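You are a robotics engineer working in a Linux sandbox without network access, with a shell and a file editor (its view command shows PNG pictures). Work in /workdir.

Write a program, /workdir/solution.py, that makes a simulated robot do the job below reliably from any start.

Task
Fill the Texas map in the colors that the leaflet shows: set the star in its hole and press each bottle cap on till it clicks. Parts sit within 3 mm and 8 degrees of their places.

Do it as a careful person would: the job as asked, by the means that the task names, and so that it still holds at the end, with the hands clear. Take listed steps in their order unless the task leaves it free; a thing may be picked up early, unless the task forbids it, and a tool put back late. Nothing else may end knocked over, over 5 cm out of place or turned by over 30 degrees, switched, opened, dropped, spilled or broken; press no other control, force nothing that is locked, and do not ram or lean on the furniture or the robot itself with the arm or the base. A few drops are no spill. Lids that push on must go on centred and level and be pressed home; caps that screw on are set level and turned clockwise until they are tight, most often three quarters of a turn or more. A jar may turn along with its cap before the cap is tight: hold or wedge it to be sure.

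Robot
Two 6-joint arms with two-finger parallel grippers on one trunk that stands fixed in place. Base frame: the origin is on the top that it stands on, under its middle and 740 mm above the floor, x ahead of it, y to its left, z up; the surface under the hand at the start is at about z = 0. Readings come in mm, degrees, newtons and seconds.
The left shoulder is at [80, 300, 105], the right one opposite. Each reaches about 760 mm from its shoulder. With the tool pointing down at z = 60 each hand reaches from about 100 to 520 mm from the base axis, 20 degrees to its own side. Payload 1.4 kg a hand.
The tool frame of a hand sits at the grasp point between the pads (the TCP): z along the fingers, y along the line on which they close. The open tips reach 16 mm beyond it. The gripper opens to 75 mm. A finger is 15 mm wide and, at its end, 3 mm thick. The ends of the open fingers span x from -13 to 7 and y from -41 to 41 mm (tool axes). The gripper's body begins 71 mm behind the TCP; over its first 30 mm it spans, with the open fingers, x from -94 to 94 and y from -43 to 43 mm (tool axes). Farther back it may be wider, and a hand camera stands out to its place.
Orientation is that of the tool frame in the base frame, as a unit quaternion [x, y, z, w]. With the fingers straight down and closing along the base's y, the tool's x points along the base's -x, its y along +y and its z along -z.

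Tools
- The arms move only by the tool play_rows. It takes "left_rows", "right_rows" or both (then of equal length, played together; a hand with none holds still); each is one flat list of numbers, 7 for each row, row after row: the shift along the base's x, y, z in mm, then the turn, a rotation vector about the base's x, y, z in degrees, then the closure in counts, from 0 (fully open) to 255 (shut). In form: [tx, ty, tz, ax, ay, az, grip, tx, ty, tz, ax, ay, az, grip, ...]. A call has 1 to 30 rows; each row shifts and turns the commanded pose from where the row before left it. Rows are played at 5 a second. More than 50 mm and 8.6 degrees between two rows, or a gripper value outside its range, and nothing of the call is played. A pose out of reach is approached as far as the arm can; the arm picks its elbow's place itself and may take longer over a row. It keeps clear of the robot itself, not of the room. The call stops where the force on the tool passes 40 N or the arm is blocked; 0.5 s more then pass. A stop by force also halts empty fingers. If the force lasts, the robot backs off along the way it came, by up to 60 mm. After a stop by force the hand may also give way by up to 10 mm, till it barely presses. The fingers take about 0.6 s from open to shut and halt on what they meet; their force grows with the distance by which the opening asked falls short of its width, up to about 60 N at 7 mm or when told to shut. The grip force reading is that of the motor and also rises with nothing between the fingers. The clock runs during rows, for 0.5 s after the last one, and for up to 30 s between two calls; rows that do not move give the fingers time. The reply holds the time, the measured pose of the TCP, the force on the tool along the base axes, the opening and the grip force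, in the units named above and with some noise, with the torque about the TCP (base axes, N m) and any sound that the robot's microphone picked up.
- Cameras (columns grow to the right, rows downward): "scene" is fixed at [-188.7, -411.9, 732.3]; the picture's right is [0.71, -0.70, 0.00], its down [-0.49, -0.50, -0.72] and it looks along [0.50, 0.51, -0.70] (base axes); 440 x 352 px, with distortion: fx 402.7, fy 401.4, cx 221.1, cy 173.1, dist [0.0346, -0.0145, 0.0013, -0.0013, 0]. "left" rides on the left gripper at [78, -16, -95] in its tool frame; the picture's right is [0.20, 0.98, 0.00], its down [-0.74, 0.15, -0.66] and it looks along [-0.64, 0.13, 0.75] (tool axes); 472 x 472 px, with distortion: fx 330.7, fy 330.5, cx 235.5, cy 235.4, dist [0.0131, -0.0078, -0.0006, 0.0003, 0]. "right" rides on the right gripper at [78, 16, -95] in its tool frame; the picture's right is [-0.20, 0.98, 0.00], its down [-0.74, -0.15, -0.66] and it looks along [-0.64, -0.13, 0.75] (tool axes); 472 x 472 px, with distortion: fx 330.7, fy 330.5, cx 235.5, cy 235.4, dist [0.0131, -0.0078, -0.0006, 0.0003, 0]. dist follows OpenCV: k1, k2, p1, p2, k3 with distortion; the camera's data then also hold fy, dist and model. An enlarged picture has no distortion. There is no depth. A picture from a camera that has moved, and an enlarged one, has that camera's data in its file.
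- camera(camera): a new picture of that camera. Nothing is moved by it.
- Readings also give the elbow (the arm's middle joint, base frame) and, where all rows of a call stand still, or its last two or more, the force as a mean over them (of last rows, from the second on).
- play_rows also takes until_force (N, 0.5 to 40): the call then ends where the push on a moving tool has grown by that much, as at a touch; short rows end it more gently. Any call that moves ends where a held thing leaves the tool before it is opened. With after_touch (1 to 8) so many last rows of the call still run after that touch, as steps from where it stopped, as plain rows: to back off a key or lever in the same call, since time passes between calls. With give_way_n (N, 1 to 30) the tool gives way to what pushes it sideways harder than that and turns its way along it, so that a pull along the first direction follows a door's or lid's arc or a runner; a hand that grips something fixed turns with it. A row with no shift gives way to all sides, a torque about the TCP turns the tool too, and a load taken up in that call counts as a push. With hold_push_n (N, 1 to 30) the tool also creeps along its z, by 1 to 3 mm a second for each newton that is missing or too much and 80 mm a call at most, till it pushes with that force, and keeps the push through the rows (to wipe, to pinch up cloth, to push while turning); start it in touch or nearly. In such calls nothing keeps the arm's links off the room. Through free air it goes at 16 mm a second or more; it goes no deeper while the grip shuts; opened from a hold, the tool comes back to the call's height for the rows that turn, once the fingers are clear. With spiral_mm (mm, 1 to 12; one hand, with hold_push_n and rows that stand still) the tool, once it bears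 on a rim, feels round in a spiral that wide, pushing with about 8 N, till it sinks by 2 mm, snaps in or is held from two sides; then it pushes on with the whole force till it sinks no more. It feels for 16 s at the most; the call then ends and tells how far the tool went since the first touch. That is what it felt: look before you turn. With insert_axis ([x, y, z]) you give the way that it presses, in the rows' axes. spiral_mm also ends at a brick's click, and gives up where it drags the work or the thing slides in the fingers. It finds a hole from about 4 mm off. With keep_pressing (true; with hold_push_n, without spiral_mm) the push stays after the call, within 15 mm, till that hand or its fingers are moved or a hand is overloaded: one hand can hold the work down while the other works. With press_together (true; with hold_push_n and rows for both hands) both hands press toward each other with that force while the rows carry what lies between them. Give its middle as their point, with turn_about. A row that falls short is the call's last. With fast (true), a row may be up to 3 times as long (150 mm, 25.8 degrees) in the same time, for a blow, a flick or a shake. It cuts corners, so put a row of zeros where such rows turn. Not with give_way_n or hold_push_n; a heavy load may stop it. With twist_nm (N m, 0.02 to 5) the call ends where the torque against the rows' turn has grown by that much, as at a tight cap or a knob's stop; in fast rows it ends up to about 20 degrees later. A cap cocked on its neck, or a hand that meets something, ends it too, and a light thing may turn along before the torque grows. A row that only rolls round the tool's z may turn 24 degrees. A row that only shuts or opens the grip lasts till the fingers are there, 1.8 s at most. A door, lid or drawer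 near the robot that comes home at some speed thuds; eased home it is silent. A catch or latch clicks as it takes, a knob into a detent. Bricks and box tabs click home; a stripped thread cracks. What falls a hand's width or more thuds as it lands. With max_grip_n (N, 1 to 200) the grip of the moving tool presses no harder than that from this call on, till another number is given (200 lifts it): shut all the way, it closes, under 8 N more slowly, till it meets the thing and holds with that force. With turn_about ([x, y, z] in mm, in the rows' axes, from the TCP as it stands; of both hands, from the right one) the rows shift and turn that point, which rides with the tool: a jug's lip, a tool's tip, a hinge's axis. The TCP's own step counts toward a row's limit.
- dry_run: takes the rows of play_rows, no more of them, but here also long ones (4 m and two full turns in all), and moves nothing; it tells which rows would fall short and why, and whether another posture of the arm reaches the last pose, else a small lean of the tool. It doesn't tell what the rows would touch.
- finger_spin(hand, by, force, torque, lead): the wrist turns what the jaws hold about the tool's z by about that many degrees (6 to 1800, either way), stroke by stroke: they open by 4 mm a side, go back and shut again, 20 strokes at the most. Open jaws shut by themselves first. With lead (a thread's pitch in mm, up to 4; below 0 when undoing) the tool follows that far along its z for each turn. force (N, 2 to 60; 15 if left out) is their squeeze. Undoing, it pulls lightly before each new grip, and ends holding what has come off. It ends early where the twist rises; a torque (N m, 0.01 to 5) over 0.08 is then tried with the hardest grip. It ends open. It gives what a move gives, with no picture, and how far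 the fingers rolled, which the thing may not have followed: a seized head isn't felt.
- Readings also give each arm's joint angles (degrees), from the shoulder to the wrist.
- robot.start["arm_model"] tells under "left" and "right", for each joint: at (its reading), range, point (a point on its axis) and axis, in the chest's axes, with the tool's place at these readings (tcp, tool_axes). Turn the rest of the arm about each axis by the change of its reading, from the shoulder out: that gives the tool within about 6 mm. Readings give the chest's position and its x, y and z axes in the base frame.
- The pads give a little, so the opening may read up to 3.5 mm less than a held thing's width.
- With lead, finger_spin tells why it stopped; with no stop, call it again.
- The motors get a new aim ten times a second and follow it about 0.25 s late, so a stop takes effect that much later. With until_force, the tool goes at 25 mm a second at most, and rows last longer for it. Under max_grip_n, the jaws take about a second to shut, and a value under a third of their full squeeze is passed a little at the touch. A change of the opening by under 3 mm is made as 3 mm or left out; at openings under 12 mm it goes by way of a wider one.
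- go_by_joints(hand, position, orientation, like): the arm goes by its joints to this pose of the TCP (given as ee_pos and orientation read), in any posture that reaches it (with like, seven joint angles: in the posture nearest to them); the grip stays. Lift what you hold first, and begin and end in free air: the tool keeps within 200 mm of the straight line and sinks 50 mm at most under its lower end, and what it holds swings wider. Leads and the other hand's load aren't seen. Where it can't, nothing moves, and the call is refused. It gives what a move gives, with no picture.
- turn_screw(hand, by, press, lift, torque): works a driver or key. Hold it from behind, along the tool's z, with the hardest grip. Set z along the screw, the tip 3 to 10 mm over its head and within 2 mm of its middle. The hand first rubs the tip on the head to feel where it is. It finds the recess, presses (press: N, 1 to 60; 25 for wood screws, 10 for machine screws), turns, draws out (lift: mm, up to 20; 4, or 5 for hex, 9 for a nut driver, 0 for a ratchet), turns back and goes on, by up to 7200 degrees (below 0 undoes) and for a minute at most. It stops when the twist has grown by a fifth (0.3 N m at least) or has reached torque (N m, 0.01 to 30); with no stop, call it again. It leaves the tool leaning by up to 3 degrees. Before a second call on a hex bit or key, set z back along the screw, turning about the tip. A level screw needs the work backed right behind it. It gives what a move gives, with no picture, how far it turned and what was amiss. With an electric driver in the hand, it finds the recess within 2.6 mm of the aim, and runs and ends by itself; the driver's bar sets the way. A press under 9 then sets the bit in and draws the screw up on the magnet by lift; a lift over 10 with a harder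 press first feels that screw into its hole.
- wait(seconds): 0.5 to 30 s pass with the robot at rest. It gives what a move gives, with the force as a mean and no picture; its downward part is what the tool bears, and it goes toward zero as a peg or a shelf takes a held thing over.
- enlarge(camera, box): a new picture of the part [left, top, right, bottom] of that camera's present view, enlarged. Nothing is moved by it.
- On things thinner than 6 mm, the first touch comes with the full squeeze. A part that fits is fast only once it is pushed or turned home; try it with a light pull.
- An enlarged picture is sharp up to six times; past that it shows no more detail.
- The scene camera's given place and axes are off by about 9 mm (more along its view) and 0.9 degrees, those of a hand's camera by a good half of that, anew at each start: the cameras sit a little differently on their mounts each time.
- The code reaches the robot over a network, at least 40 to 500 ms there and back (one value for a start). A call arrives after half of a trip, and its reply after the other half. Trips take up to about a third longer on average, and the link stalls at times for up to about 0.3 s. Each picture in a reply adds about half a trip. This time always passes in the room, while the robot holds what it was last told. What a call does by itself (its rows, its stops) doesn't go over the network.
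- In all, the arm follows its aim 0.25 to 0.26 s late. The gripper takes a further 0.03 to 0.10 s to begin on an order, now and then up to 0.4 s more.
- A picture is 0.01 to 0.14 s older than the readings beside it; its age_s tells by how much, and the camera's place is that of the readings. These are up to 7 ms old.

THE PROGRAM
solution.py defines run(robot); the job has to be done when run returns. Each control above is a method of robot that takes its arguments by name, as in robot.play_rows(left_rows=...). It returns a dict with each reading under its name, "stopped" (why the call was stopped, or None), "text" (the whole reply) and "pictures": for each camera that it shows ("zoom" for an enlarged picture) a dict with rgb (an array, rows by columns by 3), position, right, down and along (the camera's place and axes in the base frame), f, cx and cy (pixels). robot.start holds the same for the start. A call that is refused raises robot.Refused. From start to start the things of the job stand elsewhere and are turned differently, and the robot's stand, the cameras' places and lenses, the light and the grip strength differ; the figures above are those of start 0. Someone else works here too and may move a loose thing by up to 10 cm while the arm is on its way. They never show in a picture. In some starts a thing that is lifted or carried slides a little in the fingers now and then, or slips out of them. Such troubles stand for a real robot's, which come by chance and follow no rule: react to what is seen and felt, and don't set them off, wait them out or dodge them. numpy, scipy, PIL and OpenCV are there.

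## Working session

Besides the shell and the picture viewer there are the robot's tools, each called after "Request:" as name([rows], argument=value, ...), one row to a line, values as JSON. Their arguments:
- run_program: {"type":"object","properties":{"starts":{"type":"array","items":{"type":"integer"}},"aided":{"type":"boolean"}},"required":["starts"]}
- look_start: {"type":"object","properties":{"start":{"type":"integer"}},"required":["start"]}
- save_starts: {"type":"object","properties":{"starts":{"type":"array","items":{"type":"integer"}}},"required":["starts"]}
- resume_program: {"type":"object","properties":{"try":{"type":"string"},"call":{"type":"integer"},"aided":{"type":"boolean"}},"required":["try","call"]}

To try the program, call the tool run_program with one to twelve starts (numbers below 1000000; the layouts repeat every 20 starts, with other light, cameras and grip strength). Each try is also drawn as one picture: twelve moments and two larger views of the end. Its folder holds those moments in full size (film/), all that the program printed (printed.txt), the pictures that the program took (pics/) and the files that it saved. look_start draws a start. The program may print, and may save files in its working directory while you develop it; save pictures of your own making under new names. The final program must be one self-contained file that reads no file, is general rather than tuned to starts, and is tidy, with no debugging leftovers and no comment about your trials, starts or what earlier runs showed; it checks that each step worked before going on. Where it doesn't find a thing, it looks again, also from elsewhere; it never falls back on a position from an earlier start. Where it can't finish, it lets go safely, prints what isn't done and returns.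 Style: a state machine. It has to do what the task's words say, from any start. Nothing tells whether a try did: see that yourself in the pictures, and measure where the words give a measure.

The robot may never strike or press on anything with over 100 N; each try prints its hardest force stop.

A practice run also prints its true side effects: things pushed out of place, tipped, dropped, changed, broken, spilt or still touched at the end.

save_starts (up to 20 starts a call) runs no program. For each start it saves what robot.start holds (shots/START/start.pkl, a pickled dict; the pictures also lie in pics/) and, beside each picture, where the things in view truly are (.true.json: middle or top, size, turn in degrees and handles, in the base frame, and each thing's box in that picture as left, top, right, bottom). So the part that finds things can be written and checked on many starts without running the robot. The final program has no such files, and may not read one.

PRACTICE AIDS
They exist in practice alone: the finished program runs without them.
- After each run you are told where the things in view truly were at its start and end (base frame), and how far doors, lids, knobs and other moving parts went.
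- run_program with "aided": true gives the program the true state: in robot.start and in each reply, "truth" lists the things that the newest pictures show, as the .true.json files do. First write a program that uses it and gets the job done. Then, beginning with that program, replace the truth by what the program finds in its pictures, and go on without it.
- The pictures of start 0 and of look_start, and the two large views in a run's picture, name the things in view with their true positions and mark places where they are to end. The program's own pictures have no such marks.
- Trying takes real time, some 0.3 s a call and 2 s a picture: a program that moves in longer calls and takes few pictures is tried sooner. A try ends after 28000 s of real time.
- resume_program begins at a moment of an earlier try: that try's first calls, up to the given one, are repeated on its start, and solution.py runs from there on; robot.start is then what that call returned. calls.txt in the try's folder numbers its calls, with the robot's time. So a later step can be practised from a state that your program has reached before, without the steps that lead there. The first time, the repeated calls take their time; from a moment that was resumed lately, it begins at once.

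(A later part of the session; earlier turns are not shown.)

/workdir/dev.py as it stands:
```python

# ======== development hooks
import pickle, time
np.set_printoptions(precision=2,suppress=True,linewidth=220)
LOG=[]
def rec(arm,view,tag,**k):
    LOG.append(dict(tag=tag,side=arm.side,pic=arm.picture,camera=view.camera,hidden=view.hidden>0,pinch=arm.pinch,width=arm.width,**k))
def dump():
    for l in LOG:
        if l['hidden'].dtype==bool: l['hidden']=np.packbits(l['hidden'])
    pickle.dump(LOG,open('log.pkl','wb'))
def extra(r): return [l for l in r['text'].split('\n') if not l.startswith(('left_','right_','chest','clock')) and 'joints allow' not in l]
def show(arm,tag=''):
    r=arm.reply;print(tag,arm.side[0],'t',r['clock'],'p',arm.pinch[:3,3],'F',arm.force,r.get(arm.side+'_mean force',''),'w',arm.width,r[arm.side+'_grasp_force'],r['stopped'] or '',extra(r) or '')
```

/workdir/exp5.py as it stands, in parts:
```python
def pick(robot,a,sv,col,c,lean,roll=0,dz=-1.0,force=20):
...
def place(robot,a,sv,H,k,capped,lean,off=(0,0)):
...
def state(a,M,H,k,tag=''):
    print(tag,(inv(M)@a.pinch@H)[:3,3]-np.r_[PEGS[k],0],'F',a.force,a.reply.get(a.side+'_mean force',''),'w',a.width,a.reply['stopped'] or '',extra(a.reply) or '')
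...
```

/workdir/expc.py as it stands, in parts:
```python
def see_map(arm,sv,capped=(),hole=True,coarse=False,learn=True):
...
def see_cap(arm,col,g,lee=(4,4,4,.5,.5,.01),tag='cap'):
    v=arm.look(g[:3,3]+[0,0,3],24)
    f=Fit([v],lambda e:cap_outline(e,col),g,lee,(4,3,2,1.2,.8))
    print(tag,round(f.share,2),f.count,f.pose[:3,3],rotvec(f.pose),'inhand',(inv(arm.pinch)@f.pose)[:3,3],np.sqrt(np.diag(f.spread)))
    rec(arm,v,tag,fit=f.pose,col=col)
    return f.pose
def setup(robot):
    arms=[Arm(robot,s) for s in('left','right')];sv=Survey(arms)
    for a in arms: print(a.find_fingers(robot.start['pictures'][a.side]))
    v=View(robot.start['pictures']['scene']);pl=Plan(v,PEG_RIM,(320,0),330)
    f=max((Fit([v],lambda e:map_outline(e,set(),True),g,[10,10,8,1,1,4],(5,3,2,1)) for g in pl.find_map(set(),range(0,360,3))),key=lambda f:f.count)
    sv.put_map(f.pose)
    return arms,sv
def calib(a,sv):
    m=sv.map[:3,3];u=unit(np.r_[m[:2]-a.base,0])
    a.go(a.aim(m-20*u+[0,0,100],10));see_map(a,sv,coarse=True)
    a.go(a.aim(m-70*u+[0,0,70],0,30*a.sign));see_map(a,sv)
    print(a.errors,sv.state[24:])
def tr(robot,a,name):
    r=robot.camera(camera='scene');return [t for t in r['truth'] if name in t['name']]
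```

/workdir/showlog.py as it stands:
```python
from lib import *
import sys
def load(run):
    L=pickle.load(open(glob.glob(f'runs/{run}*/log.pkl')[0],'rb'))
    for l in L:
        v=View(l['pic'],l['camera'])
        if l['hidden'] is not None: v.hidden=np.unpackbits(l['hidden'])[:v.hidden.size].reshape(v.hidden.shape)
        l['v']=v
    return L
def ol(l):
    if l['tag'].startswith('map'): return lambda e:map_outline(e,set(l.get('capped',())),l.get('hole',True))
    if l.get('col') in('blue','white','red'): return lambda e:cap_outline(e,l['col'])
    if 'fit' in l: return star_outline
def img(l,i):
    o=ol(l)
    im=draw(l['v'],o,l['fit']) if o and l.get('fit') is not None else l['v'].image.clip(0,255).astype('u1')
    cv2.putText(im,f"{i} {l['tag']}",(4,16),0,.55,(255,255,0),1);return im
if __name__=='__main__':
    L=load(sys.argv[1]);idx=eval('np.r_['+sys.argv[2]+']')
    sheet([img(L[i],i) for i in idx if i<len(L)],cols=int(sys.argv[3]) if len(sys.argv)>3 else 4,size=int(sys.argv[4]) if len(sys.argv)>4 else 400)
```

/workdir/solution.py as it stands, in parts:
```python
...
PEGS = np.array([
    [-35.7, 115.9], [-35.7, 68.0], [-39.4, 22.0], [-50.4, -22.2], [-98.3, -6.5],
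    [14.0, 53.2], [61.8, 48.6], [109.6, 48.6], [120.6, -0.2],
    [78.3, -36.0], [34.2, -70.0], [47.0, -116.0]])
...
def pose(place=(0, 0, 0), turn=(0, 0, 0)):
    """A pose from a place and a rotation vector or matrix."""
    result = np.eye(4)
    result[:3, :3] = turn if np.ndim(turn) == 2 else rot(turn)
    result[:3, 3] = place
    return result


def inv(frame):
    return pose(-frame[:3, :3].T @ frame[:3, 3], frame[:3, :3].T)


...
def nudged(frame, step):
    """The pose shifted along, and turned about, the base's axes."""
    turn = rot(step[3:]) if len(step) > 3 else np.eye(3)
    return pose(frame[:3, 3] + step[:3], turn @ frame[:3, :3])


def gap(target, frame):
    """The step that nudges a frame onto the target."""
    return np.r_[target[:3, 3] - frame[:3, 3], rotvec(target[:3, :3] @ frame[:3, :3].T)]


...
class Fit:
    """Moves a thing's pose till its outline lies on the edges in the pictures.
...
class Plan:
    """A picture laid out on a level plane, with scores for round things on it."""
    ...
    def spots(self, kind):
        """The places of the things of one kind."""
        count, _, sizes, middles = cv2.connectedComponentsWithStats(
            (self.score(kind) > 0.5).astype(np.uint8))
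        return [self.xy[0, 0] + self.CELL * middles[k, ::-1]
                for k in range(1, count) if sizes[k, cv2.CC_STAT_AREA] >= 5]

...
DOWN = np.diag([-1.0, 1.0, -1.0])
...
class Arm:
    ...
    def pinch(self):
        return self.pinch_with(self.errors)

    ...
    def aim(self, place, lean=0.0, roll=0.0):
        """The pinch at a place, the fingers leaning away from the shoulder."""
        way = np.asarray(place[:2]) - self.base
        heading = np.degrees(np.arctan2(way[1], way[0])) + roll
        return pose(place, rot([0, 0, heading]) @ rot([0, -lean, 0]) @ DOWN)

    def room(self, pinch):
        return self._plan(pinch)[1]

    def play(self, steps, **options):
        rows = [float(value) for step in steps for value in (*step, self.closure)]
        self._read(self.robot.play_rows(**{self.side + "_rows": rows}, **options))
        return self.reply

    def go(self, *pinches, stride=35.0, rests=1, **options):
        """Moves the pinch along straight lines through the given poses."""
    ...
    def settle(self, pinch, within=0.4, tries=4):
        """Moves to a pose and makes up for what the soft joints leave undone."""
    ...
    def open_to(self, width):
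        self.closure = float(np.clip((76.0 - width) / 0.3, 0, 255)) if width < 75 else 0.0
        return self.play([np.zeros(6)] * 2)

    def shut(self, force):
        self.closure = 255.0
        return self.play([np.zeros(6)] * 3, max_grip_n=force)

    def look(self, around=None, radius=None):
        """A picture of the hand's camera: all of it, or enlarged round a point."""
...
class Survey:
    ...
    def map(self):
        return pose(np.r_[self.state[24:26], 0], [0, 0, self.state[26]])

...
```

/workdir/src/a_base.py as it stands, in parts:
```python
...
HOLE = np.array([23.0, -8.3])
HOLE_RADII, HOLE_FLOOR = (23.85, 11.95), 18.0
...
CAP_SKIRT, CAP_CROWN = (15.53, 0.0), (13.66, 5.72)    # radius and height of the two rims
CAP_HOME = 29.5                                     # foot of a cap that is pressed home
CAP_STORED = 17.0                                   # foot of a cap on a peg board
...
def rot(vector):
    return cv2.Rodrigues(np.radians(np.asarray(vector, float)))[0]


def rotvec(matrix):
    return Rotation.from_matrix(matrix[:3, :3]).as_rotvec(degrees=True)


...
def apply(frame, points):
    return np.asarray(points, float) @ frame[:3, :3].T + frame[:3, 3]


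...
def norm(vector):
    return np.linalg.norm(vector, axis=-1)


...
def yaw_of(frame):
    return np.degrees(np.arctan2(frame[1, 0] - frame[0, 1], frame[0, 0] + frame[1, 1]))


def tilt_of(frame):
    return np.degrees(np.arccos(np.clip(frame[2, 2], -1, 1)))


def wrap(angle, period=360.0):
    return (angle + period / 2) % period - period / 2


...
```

View /workdir/v/a.png

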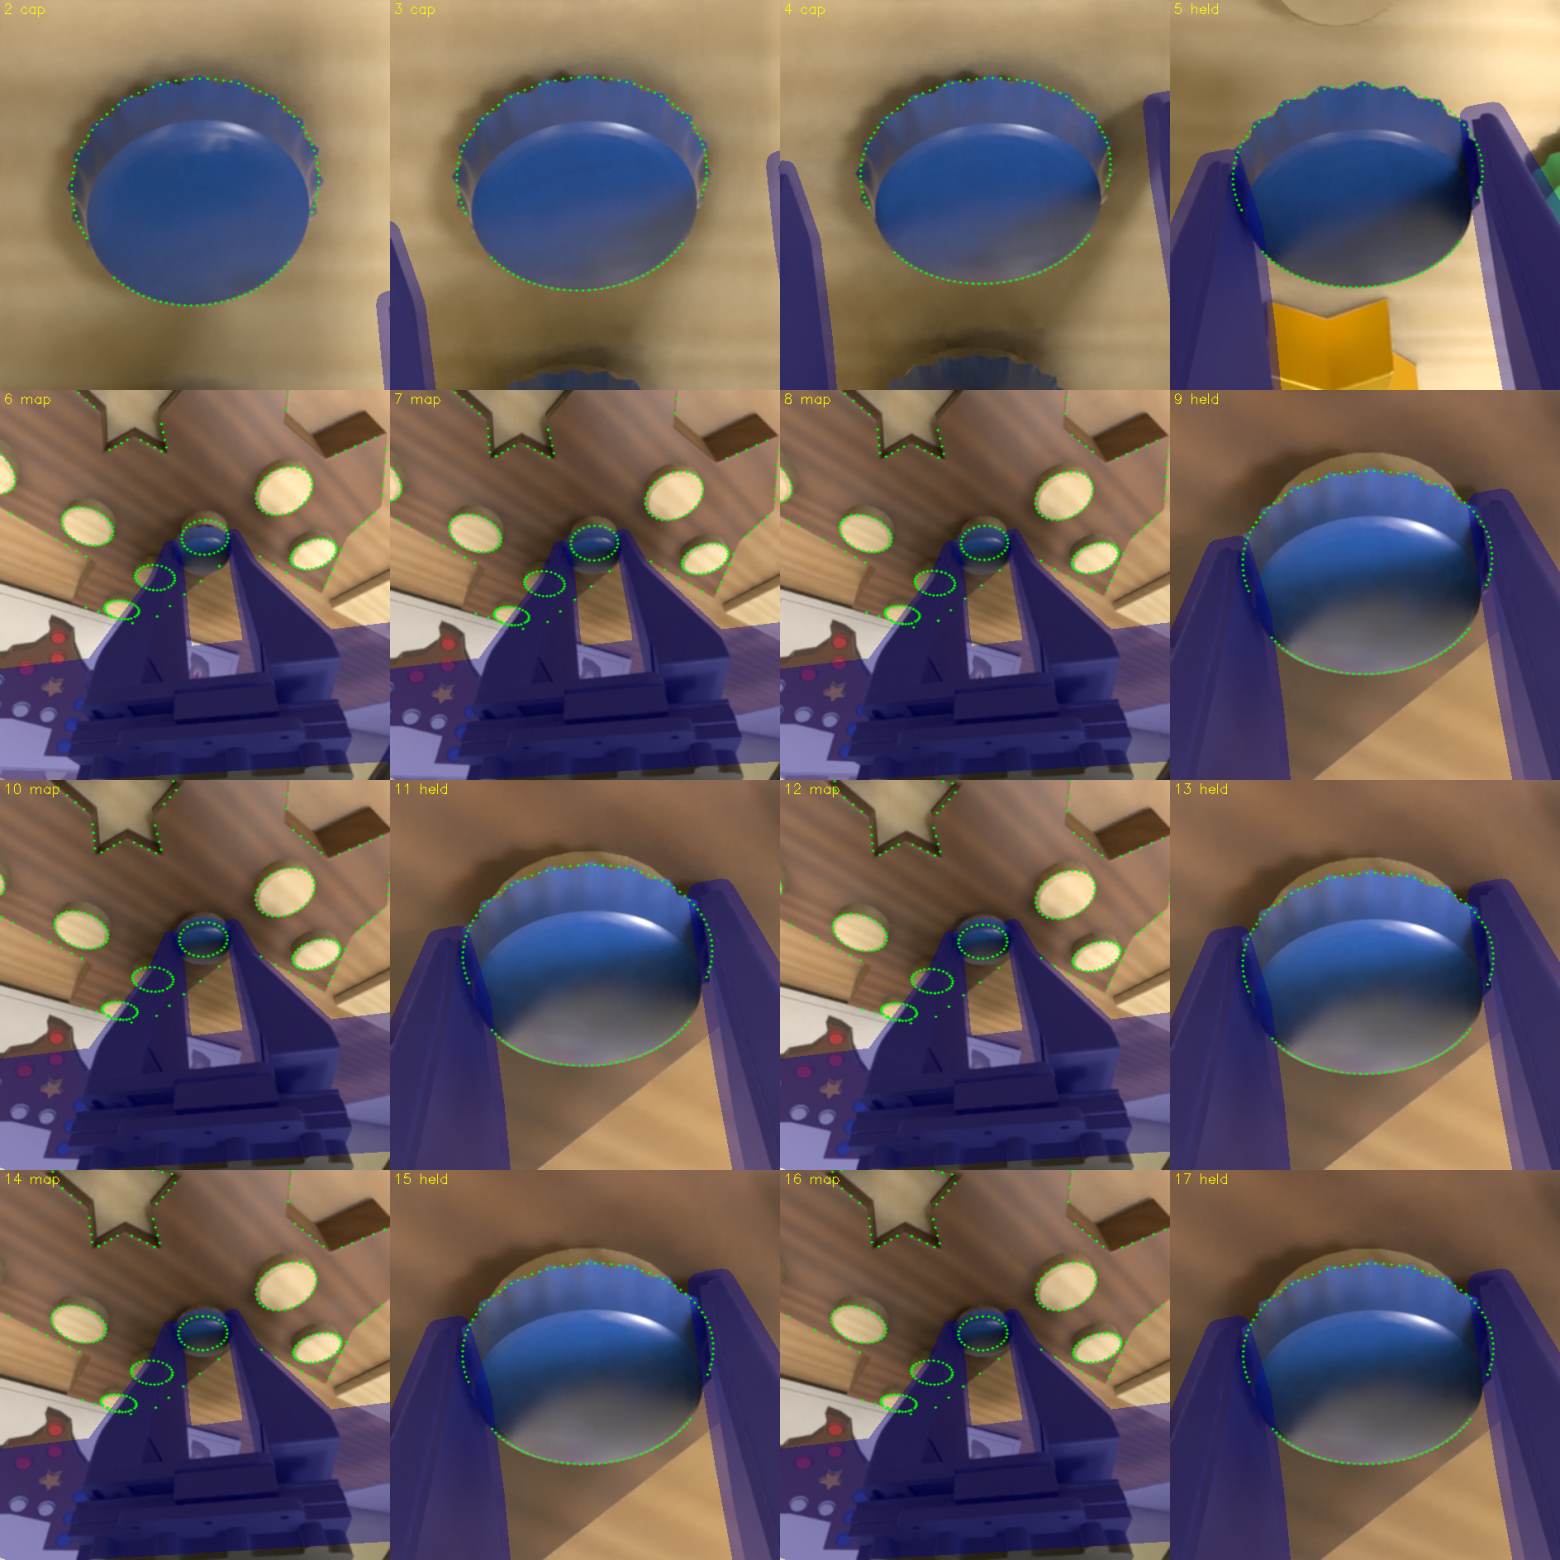

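```bash
cd /workdir && python3 - <<'E'
s=open('exp5.py').read().split('def run(robot)')[0]
open('expp.py','w').write(s)
E
cat > exp6.py <<'E'
def run(robot):
  try:
    arms,sv=setup(robot);L,R=arms
    T=robot.camera(camera='scene')['truth']+robot.start['truth']
    a=R;calib(a,sv)
    d=gap(sv.map,pose([*[t for t in T if 'texas' in t['name']][0]['centre'][:2],0]))[:3]
    cs=sorted({tuple(t['centre']) for t in T if 'blue crown' in t['name'] and t['centre'][1]<0})
    H=pick(robot,a,sv,'blue',np.r_[cs[0][:2],17]+d,10,dz=0)
    k=2;M=place(robot,a,sv,H,k,(),10)
    a.play([[0,0,-2,0,0,0]]*3+[np.zeros(6)]);state(a,M,H,k)
    a.open_to(44);a.go(nudged(a.pinch,[0,0,20]))
    M=see_map(a,sv,(k,));c=see_cap(a,'blue',M@pose(np.r_[PEGS[k],32]),(2,2,2,4,4,.01));print((inv(M)@c)[:3,3]-np.r_[PEGS[k],0])
    a.shut(20);a.settle(a.aim(c[:3,3]+[0,0,10],10));I=np.eye(4)
    for i in range(22):
        a.play([[0,0,-2,0,0,0],np.zeros(6),np.zeros(6)]);state(a,M,I,k,i)
        if 'lick' in a.reply['text'] or a.reply['stopped']: break
    see_cap(a,'blue',M@pose(np.r_[PEGS[k],31]),(2,2,2,4,4,.01))
    a.play([[0,0,5,0,0,0]]*(i*2//5+3));a.open_to(44)
    M=see_map(a,sv,(k,));c=see_cap(a,'blue',M@pose(np.r_[PEGS[k],31]),(2,2,2,4,4,.01));print((inv(M)@c)[:3,3]-np.r_[PEGS[k],0])
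    H=pick(robot,a,sv,'blue',np.r_[cs[1][:2],17]+d,10,dz=.5,force=50)
    k=3;M=place(robot,a,sv,H,k,(2,),10)
    for i in range(22):
        a.play([[0,0,-2,0,0,0],np.zeros(6),np.zeros(6)]);state(a,M,H,k,i)
        if 'lick' in a.reply['text'] or a.reply['stopped']: break
    see_cap(a,'blue',a.pinch@H,(2,2,2,4,4,.01),'held')
    a.play([[0,0,2,0,0,0]]*(i-3));state(a,M,H,k)
    a.open_to(44);state(a,M,H,k)
    a.go(nudged(a.pinch,[0,0,20]))
    M=see_map(a,sv,(2,k));c=see_cap(a,'blue',M@pose(np.r_[PEGS[k],31]),(2,2,2,4,4,.01));print((inv(M)@c)[:3,3]-np.r_[PEGS[k],0])
    a.go(a.aim([260,-430,100],5))
    print([(t['centre'],t['foot_top_z']) for t in tr(robot,a,'blue')])
  finally: dump()
E
cat src/[a-y]_*.py dev.py expc.py expp.py exp6.py > solution.py
```

```text
(no output)
```

Request:
run_program(starts=[2], aided=true)

```text
start 2: the program ran to its end; ended at 195 s after 137 calls; force stops 1, the hardest at 41 N; side effects: none; picture: runs/012_start2/film.png
truly, at the start (base frame, mm): texas map board middle [362.0, 3.0, 17.0], turned -92.0 degrees; lone star middle [376.0, -253.0, 22.0], turned -90.0 degrees; red crown cap middle [270.0, 335.0, 20.0], turned -90.0 degrees; blue crown cap middle [270.0, 283.0, 20.0], turned -90.0 degrees; white crown cap middle [270.0, 231.0, 20.0], turned -90.0 degrees; blue crown cap middle [322.0, 335.0, 20.0], turned -90.0 degrees; white crown cap middle [322.0, 283.0, 20.0], turned -90.0 degrees; blue crown cap middle [322.0, 231.0, 20.0], turned -90.0 degrees; red crown cap middle [374.0, 283.0, 20.0], turned -90.0 degrees; white crown cap middle [270.0, -201.0, 20.0], turned -90.0 degrees; blue crown cap middle [270.0, -253.0, 20.0], turned -90.0 degrees; red crown cap middle [270.0, -305.0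, 20.0], turned -90.0 degrees; blue crown cap middle [322.0, -253.0, 20.0], turned -90.0 degrees; white crown cap middle [322.0, -305.0, 20.0], turned -90.0 degrees; green crown cap middle [374.0, 335.0, 20.0], turned -90.0 degrees; left peg board middle [322.0, 283.0, 10.0], turned -90.0 degrees
truly, at the end (base frame, mm): texas map board middle [362.0, 3.0, 17.0], turned -92.0 degrees; lone star middle [376.0, -253.0, 22.0], turned -90.0 degrees; red crown cap middle [270.0, 335.0, 20.0], turned -90.0 degrees; blue crown cap middle [270.0, 283.0, 20.0], turned -90.0 degrees; white crown cap middle [270.0, 231.0, 20.0], turned -90.0 degrees; blue crown cap middle [322.0, 335.0, 20.0], turned -90.0 degrees; white crown cap middle [322.0, 283.0, 20.0], turned -90.0 degrees; blue crown cap middle [322.0, 231.0, 20.0], turned -90.0 degrees; red crown cap middle [374.0, 283.0, 20.0], turned -90.0 degrees; white crown cap middle [270.0, -201.0, 20.0], turned -90.0 degrees; blue crown cap middle [385.0, 41.0, 34.0], turned -56.0 degrees; red crown cap middle [270.0, -305.0, 20.0], turned -90.0 degrees; blue crown cap middle [341.0, 54.0, 34.0], turned -40.0 degrees; white crown cap middle [322.0, -305.0, 20.0], turned -90.0 degrees; green crown cap middle [374.0, 335.0, 20.0], turned -90.0 degrees; left peg board middle [322.0, 283.0, 10.0], turned -90.0 degrees
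.07 29.53] F [ 3.7  3.4 10. ] [2.91, 3.5, 10.82] w 29.3  ['stops so far: 1, the hardest at 41 N']
7 [-0.19 -0.1  28.81] F [ 2.3  1.5 12. ] [1.5, 1.44, 12.67] w 29.3  ['stops so far: 1, the hardest at 41 N']
8 [ 0.04  0.12 28.28] F [ 1.7  2.  15.6] [2.15, 2.69, 15.77] w 29.3  ['stops so far: 1, the hardest at 41 N']
9 [ 0.    0.07 27.76] F [ 1.   1.6 16.5] [1.69, 1.93, 16.86] w 29.3  ['stops so far: 1, the hardest at 41 N']
10 [ 0.53  0.65 27.47] F [ 1.4  1.4 18.6] [1.25, 1.35, 19.55] w 29.3  ['stops so far: 1, the hardest at 41 N']
11 [ 0.4   0.33 26.87] F [-0.4 -1.  21.8] [-2.29, -2.6, 20.04] w 29.3  ['stops so far: 1, the hardest at 41 N']
12 [ 0.12 -0.06 26.08] F [-0.5  0.  23.4] [-0.47, -0.87, 23.88] w 29.3  ['stops so far: 1, the hardest at 41 N']
13 [ 1.35 -0.08 25.  ] F [-2.3 -1.3 24.6] [-1.33, -1.8, 25.08] w 29.0  ['stops so far: 1, the hardest at 41 N']
14 [ 1.3  -1.12 24.09] F [-1.3 -1.7 25.3] [-0.65, -1.77, 25.76] w 29.0  ['stops so far: 1, the hardest at 41 N']
15 [ 1.3  -1.03 21.59] F [-0.7 -2.  27.7] [-0.96, -1.96, 26.69] w 28.8  ['stops so far: 1, the hardest at 41 N']
16 [ 1.36 -0.94 20.29] F [-0.9 -1.7 28. ] [-0.47, -1.06, 27.94] w 28.8  ['stops so far: 1, the hardest at 41 N']
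17 [ 1.57 -1.37 19.4 ] F [-0.2 -2.1 27.4] [-0.05, -1.67, 28.15] w 29.0  ['stops so far: 1, the hardest at 41 N']
18 [ 1.81 -1.42 17.29] F [ 0.2 -2.3 27.8] [-1.13, -2.68, 28.37] w 29.0  ['stops so far: 1, the hardest at 41 N']
19 [ 1.85 -1.56 16.89] F [-0.5 -0.3 31.9] [0.1, -0.98, 31.08] w 28.8  ['stops so far: 1, the hardest at 41 N']
20 [ 1.92 -1.8  16.16] F [-1.5 -3.6 32.8] [-1.74, -3.3, 33.8] w 28.8  ['stops so far: 1, the hardest at 41 N']
21 [ 1.87 -2.03 15.87] F [ 0.2 -0.3 37.8] [0.81, -0.28, 36.76] w 28.8  ['stops so far: 1, the hardest at 41 N']
held 1.0 68 [339.05  44.44  18.6 ] [-0.7   0.44 42.96] inhand [-0.3   0.02 -1.9 ] [0.42 0.41 0.53 0.63 0.63 0.01]
 [-0.15  0.47 28.41] F [-5.3 -6.6 -4.5]  w 28.8  ['stops so far: 1, the hardest at 41 N']
 [ 0.2   0.57 28.59] F [ 2.1  2.9 -0.9] [1.92, 2.11, -0.61] w 43.9  ['stops so far: 1, the hardest at 41 N']
map right 0.9 192 [-0.19  0.1   0.23 -0.05  0.01  0.15] [0.09 0.05 0.1  0.07 0.04 0.05]
cap 1.0 99 [340.9   45.02  31.99] [ -1.03   0.28 -92.72] inhand [ 5.2   0.53 18.26] [0.29 0.28 0.45 0.65 0.64 0.01]
[ 0.22 -0.24 31.81]
[([270.0, 283.0, 20.0], [17.0, 23.0]), ([322.0, 335.0, 20.0], [17.0, 23.0]), ([322.0, 231.0, 20.0], [17.0, 23.0]), ([385.0, 41.0, 34.0], [31.0, 37.0]), ([341.0, 54.0, 34.0], [31.0, 37.0])]
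```

```bash
cd /workdir && cut -c1-170 runs/012_start2/printed.txt | sed -n 9,50p
```

```text
cap 0.98 98 [ 263.04 -257.95   16.04] [-0.02  0.39 -0.  ] inhand [-0.1   0.25 -0.08] [0.34 0.06 0.33 0.38 0.37 0.01]
shut r t 25.5 p [ 262.85 -258.35   15.71] F [-0.1  0.   0.6] [0.06, -0.11, -0.04] w 30.0 17.1  
up r t 28.7 p [ 263.76 -257.89   65.98] F [ 0.9 -1.8 -2.3]  w 30.0 16.8  
held 1.0 73 [ 264.38 -257.75   66.19] [ 0.75  0.83 -0.26] inhand [-0.66  0.01 -0.09] [0.5  0.07 0.48 0.64 0.57 0.01]
map right 0.88 176 [-1.07  1.49  0.87  0.26  0.06  0.05] [0.05 0.04 0.06 0.05 0.05 0.03]
 cap in map [ 1.46  1.02 40.87] [  0.13  -0.11 127.49]
map right 0.84 167 [ 0.08  1.63  1.57  0.12 -0.2   0.13] [0.05 0.04 0.06 0.05 0.05 0.03]
 cap in map [ 0.66  0.8  36.86] [  0.22  -0.1  126.39]
map right 0.84 172 [-1.06  1.22 -0.16  0.14 -0.06  0.08] [0.05 0.04 0.06 0.05 0.05 0.03]
 cap in map [ 0.36 -0.21 37.81] [ -0.52  -0.04 126.52]
 [ 0.01  0.38 32.57] F [-2.6 -2.2 -0.8]  w 30.0  
map right 0.87 176 [-1.01  0.29 -0.35 -0.02  0.11  0.19] [0.05 0.04 0.07 0.05 0.06 0.03]
cap 1.0 99 [385.91  32.38  32.85] [ -1.1    0.25 -92.47] inhand [ 4.37  0.61 19.81] [0.32 0.25 0.46 0.66 0.63 0.01]
[ 0.47 -0.19 33.16]
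0 [-0.39 -0.93 41.12] F [3.8 4.3 3.1] [4.79, 4.61, 2.07] w 0.0  
1 [-0.39 -0.99 40.32] F [3.5 2.  4.9] [1.52, 1.42, 3.48] w 0.0  
2 [-1.02 -1.29 39.88] F [-3.  -4.   3.8] [-0.23, -0.63, 4.93] w 0.0  
3 [-0.36 -1.19 38.68] F [-1.1 -1.1  7.4] [-0.14, -0.27, 7.26] w 0.0  
4 [ 0.36 -0.76 37.67] F [ 3.3  3.4 11.6] [3.59, 4.26, 11.71] w 0.0  ['heard: snap']
5 [ 0.32 -0.74 37.47] F [ 1.7  3.2 11.8] [2.96, 3.28, 12.51] w 0.0  
6 [ 0.31 -0.93 36.96] F [ 2.6  2.6 14.9] [2.57, 3.33, 14.79] w 0.0  
7 [ 0.38 -0.9  36.66] F [ 2.6  2.4 16.5] [2.1, 2.59, 15.92] w 0.0  
8 [ 0.21 -0.99 36.35] F [ 1.8  2.1 17.9] [1.62, 1.39, 18.57] w 0.0  
9 [ 0.61 -0.59 35.98] F [-0.5  0.8 20. ] [0.1, 0.12, 20.07] w 0.0  
10 [ 0.73 -0.88 35.57] F [-0.7 -0.7 22.5] [-0.47, -0.46, 22.49] w 0.0  
11 [ 0.67 -1.71 34.48] F [-2.1 -1.9 24.1] [-0.92, -1.11, 24.24] w 0.0  
12 [ 1.22 -1.12 33.88] F [-3.8 -3.7 26. ] [-3.48, -3.52, 25.91] w 0.0  
13 [ 1.91 -1.49 32.89] F [-1.5 -1.  28.2] [-1.19, -0.91, 27.77] w 0.0  
14 [ 1.85 -2.12 31.18] F [-0.9 -1.1 28.8] [-1.14, -1.15, 28.43] w 0.0  
15 [ 1.83 -2.69 29.51] F [-0.8 -2.2 29.3] [-1.08, -1.35, 28.74] w 0.0  
16 [ 2.31 -2.5  27.8 ] F [-0.6 -1.4 31. ] [-1.6, -1.32, 30.43] w 0.0  
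17 [ 2.38 -2.5  27.6 ] F [-1.2 -0.1 31.9] [-0.95, -0.85, 32.03] w 0.0  
18 [ 2.41 -2.39 27.3 ] F [-0.7 -0.8 35.3] [-0.7, -0.19, 34.85] w 0.0  
19 [ 2.52 -2.44 27.  ] F [-1.7 -0.8 37.6] [-0.65, 0.12, 37.16] w 0.0  
20 [ 2.56 -2.48 26.38] F [-1.3 -1.2 39.1] [-2.57, -1.73, 39.08] w 0.0  
21 [ 0.63 -1.02 36.51] F [-1.8 -1.8 14.7]  w 0.0 stopped in row 2 (right hand): the force on the tool passed its limit at 41 N (the readings are from after the stop); the
cap 1.0 76 [386.52  31.23  28.83] [  0.65  -1.12 -92.47] inhand [ 1.27 -1.78  7.27] [0.41 0.32 0.47 0.79 0.82 0.01]
map right 0.96 219 [ 0.68 -0.95 -0.39 -0.05 -0.05 -0.1 ] [0.06 0.04 0.08 0.06 0.05 0.04]
cap 1.0 98 [386.64  31.5   31.8 ] [ -0.77   0.24 -92.78] inhand [ 6.16 -1.77 50.09] [0.34 0.26 0.58 0.82 0.8  0.01]
[ 0.23 -0.46 32.11]
cap 1.0 98 [ 318.77 -262.01   17.08] [ 0.    0.28 -0.  ] inhand [ 4.69 -0.43 25.32] [0.33 0.05 0.39 0.42 0.41 0.01]
cap 1.0 99 [ 319.03 -262.07   17.36] [-0.06  0.44  0.  ] inhand [ 1.48 -0.7   9.82] [0.34 0.05 0.35 0.4  0.38 0.01]
```

```bash
cd /workdir && sed -n 51,70p runs/012_start2/printed.txt | sed 's/.stops so far[^]]*//' | cut -c1-170 ; python3 showlog.py 012 9:14,21:25 3 500
```

```text
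down r t 122.5 p [ 319.28 -261.4    17.95] F [-0.1  0.4 -0.2]  w 46.8 0.0  []
cap 1.0 100 [ 318.84 -261.47   17.35] [-0.12  0.44 -0.  ] inhand [ 0.55 -0.01  0.51] [0.35 0.05 0.33 0.38 0.37 0.01]
shut r t 125.0 p [ 319.26 -261.5    17.94] F [ 0.4 -0.6  0.2] [0.16, -0.04, 0.17] w 29.5 46.7  []
up r t 128.0 p [ 319.21 -262.1    66.06] F [-0.5  0.3 -1.8]  w 29.5 46.8  []
held 1.0 74 [ 318.77 -262.17   65.57] [-0.42  0.92  0.45] inhand [ 0.52 -0.    0.4 ] [0.51 0.07 0.5  0.64 0.61 0.01]
map right 0.8 164 [ 0.72  0.31  0.19  0.06 -0.01 -0.1 ] [0.08 0.05 0.09 0.07 0.04 0.04]
 cap in map [ 1.14 -0.75 39.92] [ -0.42   0.1  135.48]
map right 0.78 159 [ 0.06  0.48  0.39 -0.07 -0.11  0.04] [0.08 0.05 0.09 0.07 0.04 0.04]
 cap in map [-0.02  0.75 38.1 ] [  0.22  -0.21 135.46]
map right 0.8 163 [-0.59  0.87  0.42 -0.05 -0.04  0.06] [0.08 0.05 0.09 0.07 0.04 0.04]
 cap in map [ 0.43  0.75 37.62] [ -0.01  -0.12 135.66]
0 [ 0.81 -0.47 36.04] F [ 0.  -0.6 -0.4] [0.89, 0.41, -0.16] w 29.5  []
1 [ 0.18 -0.69 35.12] F [1.  0.5 1. ] [1.91, 1.64, 1.03] w 29.5  []
2 [ 0.06  0.59 33.33] F [-1.8 -3.  -1.1] [-0.5, -1.44, 0.15] w 29.5  []
3 [ 0.37  0.71 31.54] F [0.9 0.9 2.6] [0.54, 0.56, 2.8] w 29.5  []
4 [ 0.35  0.6  31.14] F [3.6 3.5 8.1] [2.56, 3.63, 8.21] w 29.5  []
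5 [ 0.13  0.3  29.91] F [2.2 3.2 7.1] [3.16, 4.01, 8.05] w 29.5  ['heard: snap', ]
6 [-0.05 -0.07 29.53] F [ 3.7  3.4 10. ] [2.91, 3.5, 10.82] w 29.3  []
7 [-0.19 -0.1  28.81] F [ 2.3  1.5 12. ] [1.5, 1.44, 12.67] w 29.3  []
8 [ 0.04  0.12 28.28] F [ 1.7  2.  15.6] [2.15, 2.69, 15.77] w 29.3  []
```

View /workdir/v/a.png

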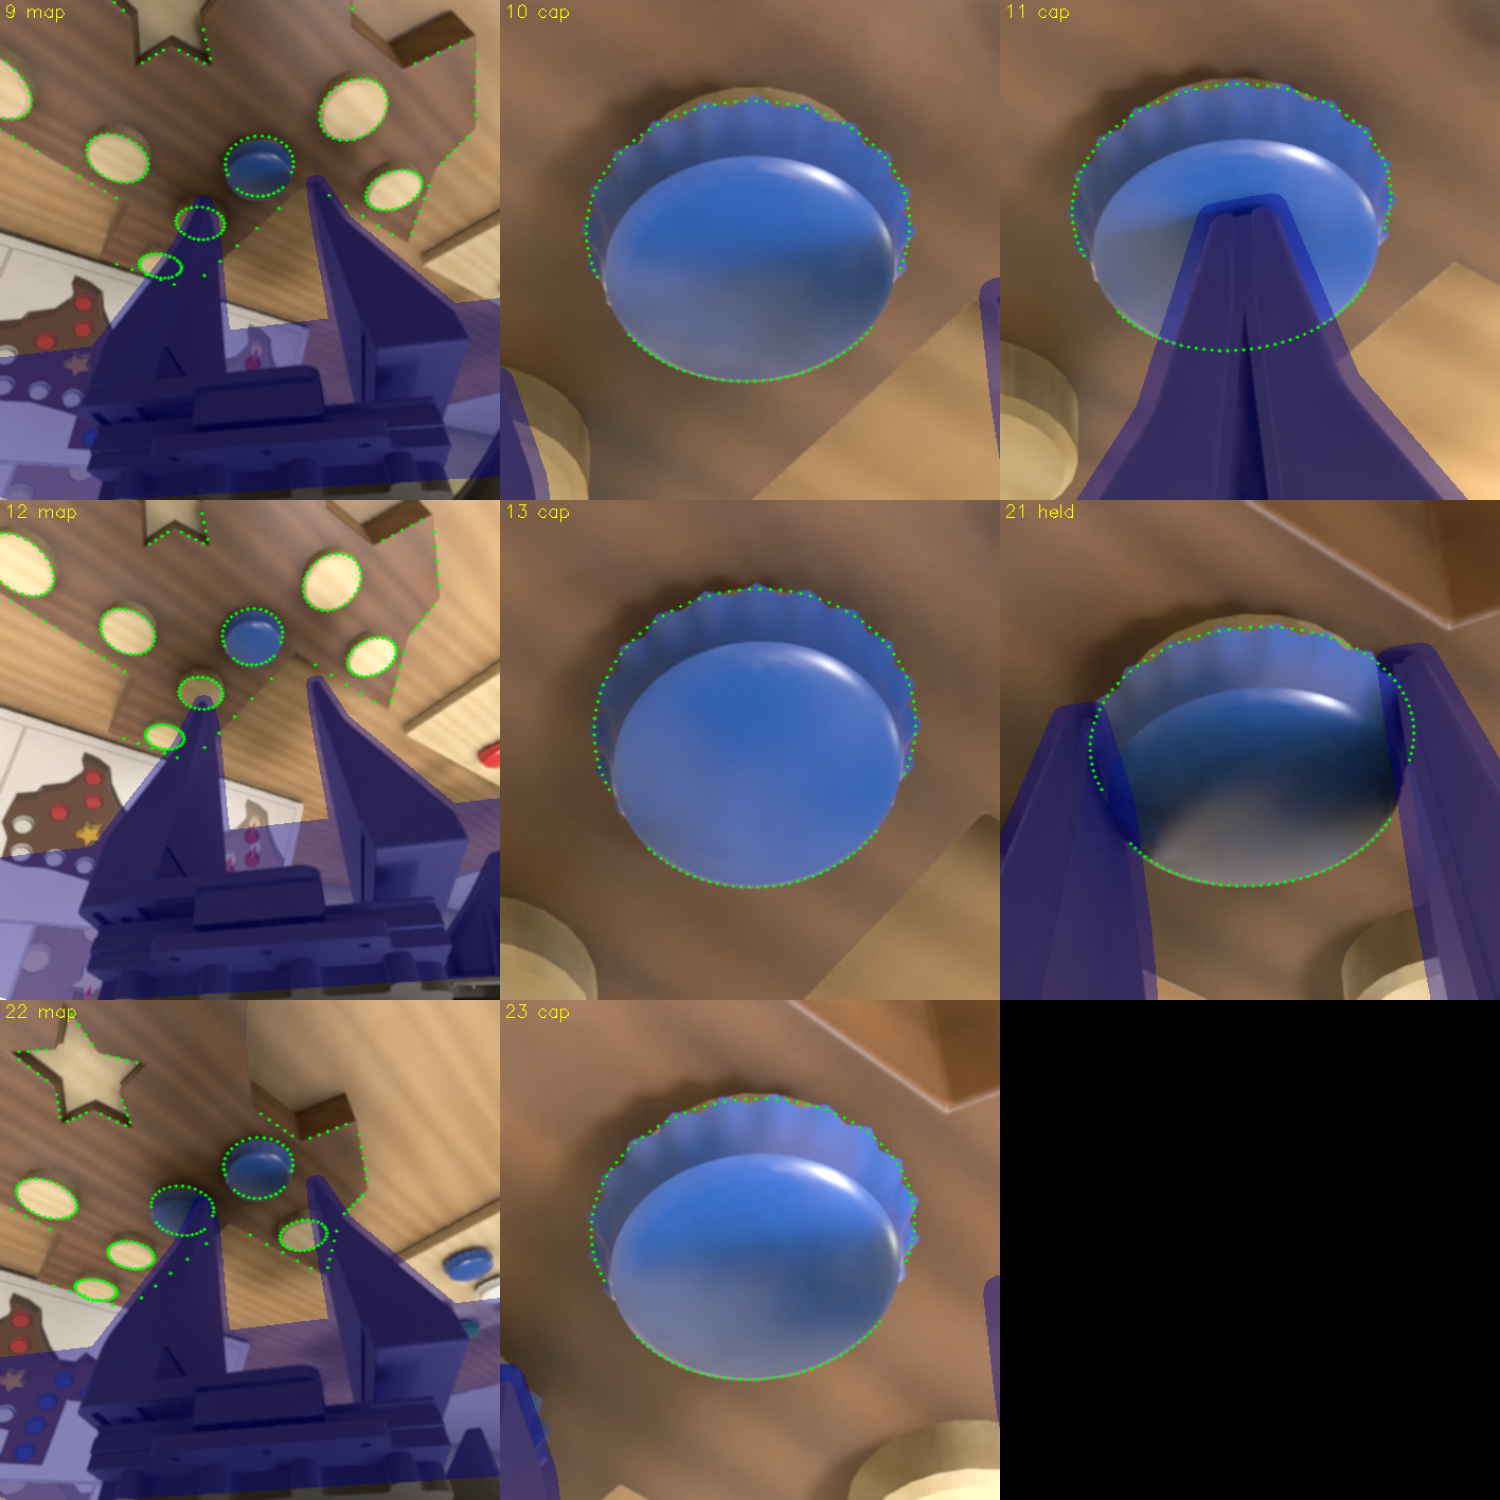

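```bash
cd /workdir && sed -i 's/^CAP_HOME = 29.5/CAP_HOME = 31.8/' src/a_base.py && cat > exp7.py <<'E'
def see_star(a,g,lee,multi=False,tag='star'):
    v=a.look(apply(g,[0,0,10]),38)
    gs=[g]
    if multi: gs=[pose(apply(g,[0,0,10]),rot([0,tl,0])@rot([0,0,y]))@pose([0,0,-10]) for tl in(0,15,30) for y in range(0,72,12)]
    f=max((Fit([v],star_outline,x,lee,(5,4,3,2,1.2,.8)) for x in gs),key=lambda f:f.share)
    print(tag,round(f.share,2),f.count,f.pose[:3,3],'tilt',tilt_of(f.pose).round(1),'inhand',(inv(a.pinch)@f.pose)[:3,3],rotvec(inv(a.pinch)@f.pose@pose(turn=DOWN)))
    rec(a,v,tag,fit=f.pose);return f.pose
def run(robot):
  try:
    arms,sv=setup(robot);L,R=arms
    T=robot.camera(camera='scene')['truth']+robot.start['truth']
    a=R;calib(a,sv);lz=lambda:print('left',a.reply['clock'],a.reply['left_ee_pos'])
    print(robot.start['left_ee_pos']);lz()
    d=gap(sv.map,pose([*[t for t in T if 'texas' in t['name']][0]['centre'][:2],0]))[:3]
    c=np.array([t for t in T if 'star' in t['name']][0]['centre'])+d
    a.go(a.aim(np.r_[a.pinch[:2,3],80],5),a.aim(c+[0,0,45],0));a.open_to(56)
    c=np.r_[min(Plan(a.look(),25,c,60).spots('gold'),key=lambda p:norm(p-c[:2])),c[2]]
    S=see_star(a,pose(c-[0,0,10]),[5,5,5,10,10,10],True)
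    best=[]
    for k in range(10):
      for lean in range(-10,41,5):
        G=pose([0,0,0],[0,0,72*(k//2)])@pose([0,3.7,13],rot([0,0,180*(k%2)])@rot([0,-lean,0])@DOWN)
        r1=min(a.room(S@G),a.room(nudged(S@G,[0,0,35])))
        if r1<3: continue
        for j in range(5):
            goal=sv.map@pose(np.r_[HOLE,HOLE_FLOOR],[0,0,72*j]);P=goal@G
            roll=abs(wrap(yaw_of(P@pose(turn=DOWN))-yaw_of(a.aim(P[:3,3])@pose(turn=DOWN))))
            if roll>45: continue
            r2=min(a.room(P),a.room(nudged(P,[0,0,25])))
            best.append((min(r1,r2,8)-abs(lean)*.1-roll*.02-.01*norm(gap(S@G,a.pinch)[3:]),k,lean,j,G,r1,r2))
    best.sort(key=lambda b:-b[0]);_,k,lean,j,G,r1,r2=best[0];print(k,lean,j,r1,r2)
    a.go(nudged(S@G,[0,0,35]));S=see_star(a,S,[4,4,4,3,3,3])
    a.settle(S@G@pose([0,0,-14]));S=see_star(a,S,[4,4,4,3,3,3])
    a.settle(S@G);S=see_star(a,S,[4,4,4,3,3,3]);show(a)
    a.shut(30);show(a,'shut');S=see_star(a,S,[3,3,3,5,5,5]);H=inv(a.pinch)@S
    a.go(nudged(a.pinch,[0,0,15]),stride=6);a.go(nudged(a.pinch,[0,0,25]));show(a);lz()
    H=inv(a.pinch)@see_star(a,a.pinch@H,[3,3,3,5,5,5])
    def at(z,M): return M@pose(np.r_[HOLE,z],[0,0,72*j])@inv(H)
    def rel(M): print('   in hole',(inv(M@pose(np.r_[HOLE,0],[0,0,72*j]))@a.pinch@H)[:3,3],rotvec(inv(M@pose(np.r_[HOLE,0],[0,0,72*j]))@a.pinch@H),'F',a.force,extra(a.reply))
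    a.go(at(50,sv.map));show(a)
    for z in (33,29,28):
        M=see_map(a,sv,hole=False);H=inv(a.pinch)@see_star(a,a.pinch@H,[2,2,2,3,3,3]);rel(M)
        a.settle(at(z,M))
    M=see_map(a,sv,hole=False);rel(M)
    for i in range(7):
        a.play([[0,0,-2,0,0,0],np.zeros(6),np.zeros(6)]);rel(M)
        if a.force[2]>10: break
    M=see_map(a,sv,hole=False,learn=False);H=inv(a.pinch)@see_star(a,a.pinch@H,[2,2,2,3,3,3]);rel(M)
    a.play([[0,0,2,0,0,0]]*2);rel(M);S=a.pinch@H
    a.open_to(50);a.go(nudged(a.pinch,[0,0,25]))
    M=see_map(a,sv,hole=False);H=inv(a.pinch)@see_star(a,S,[2,2,2,3,3,3]);rel(M);lz()
    for i in range(10): a.play([np.zeros(6)])
    lz()
    for i in range(10): r=robot.play_rows(left_rows=[0]*7,right_rows=[0]*6+[a.closure])
    print(r['left_ee_pos'])
    a.go(a.aim([260,-430,100],5))
    print(tr(robot,a,'star'))
  finally: dump()
E
cat src/[a-y]_*.py dev.py expc.py exp7.py > solution.py
```

```text
(no output)
```

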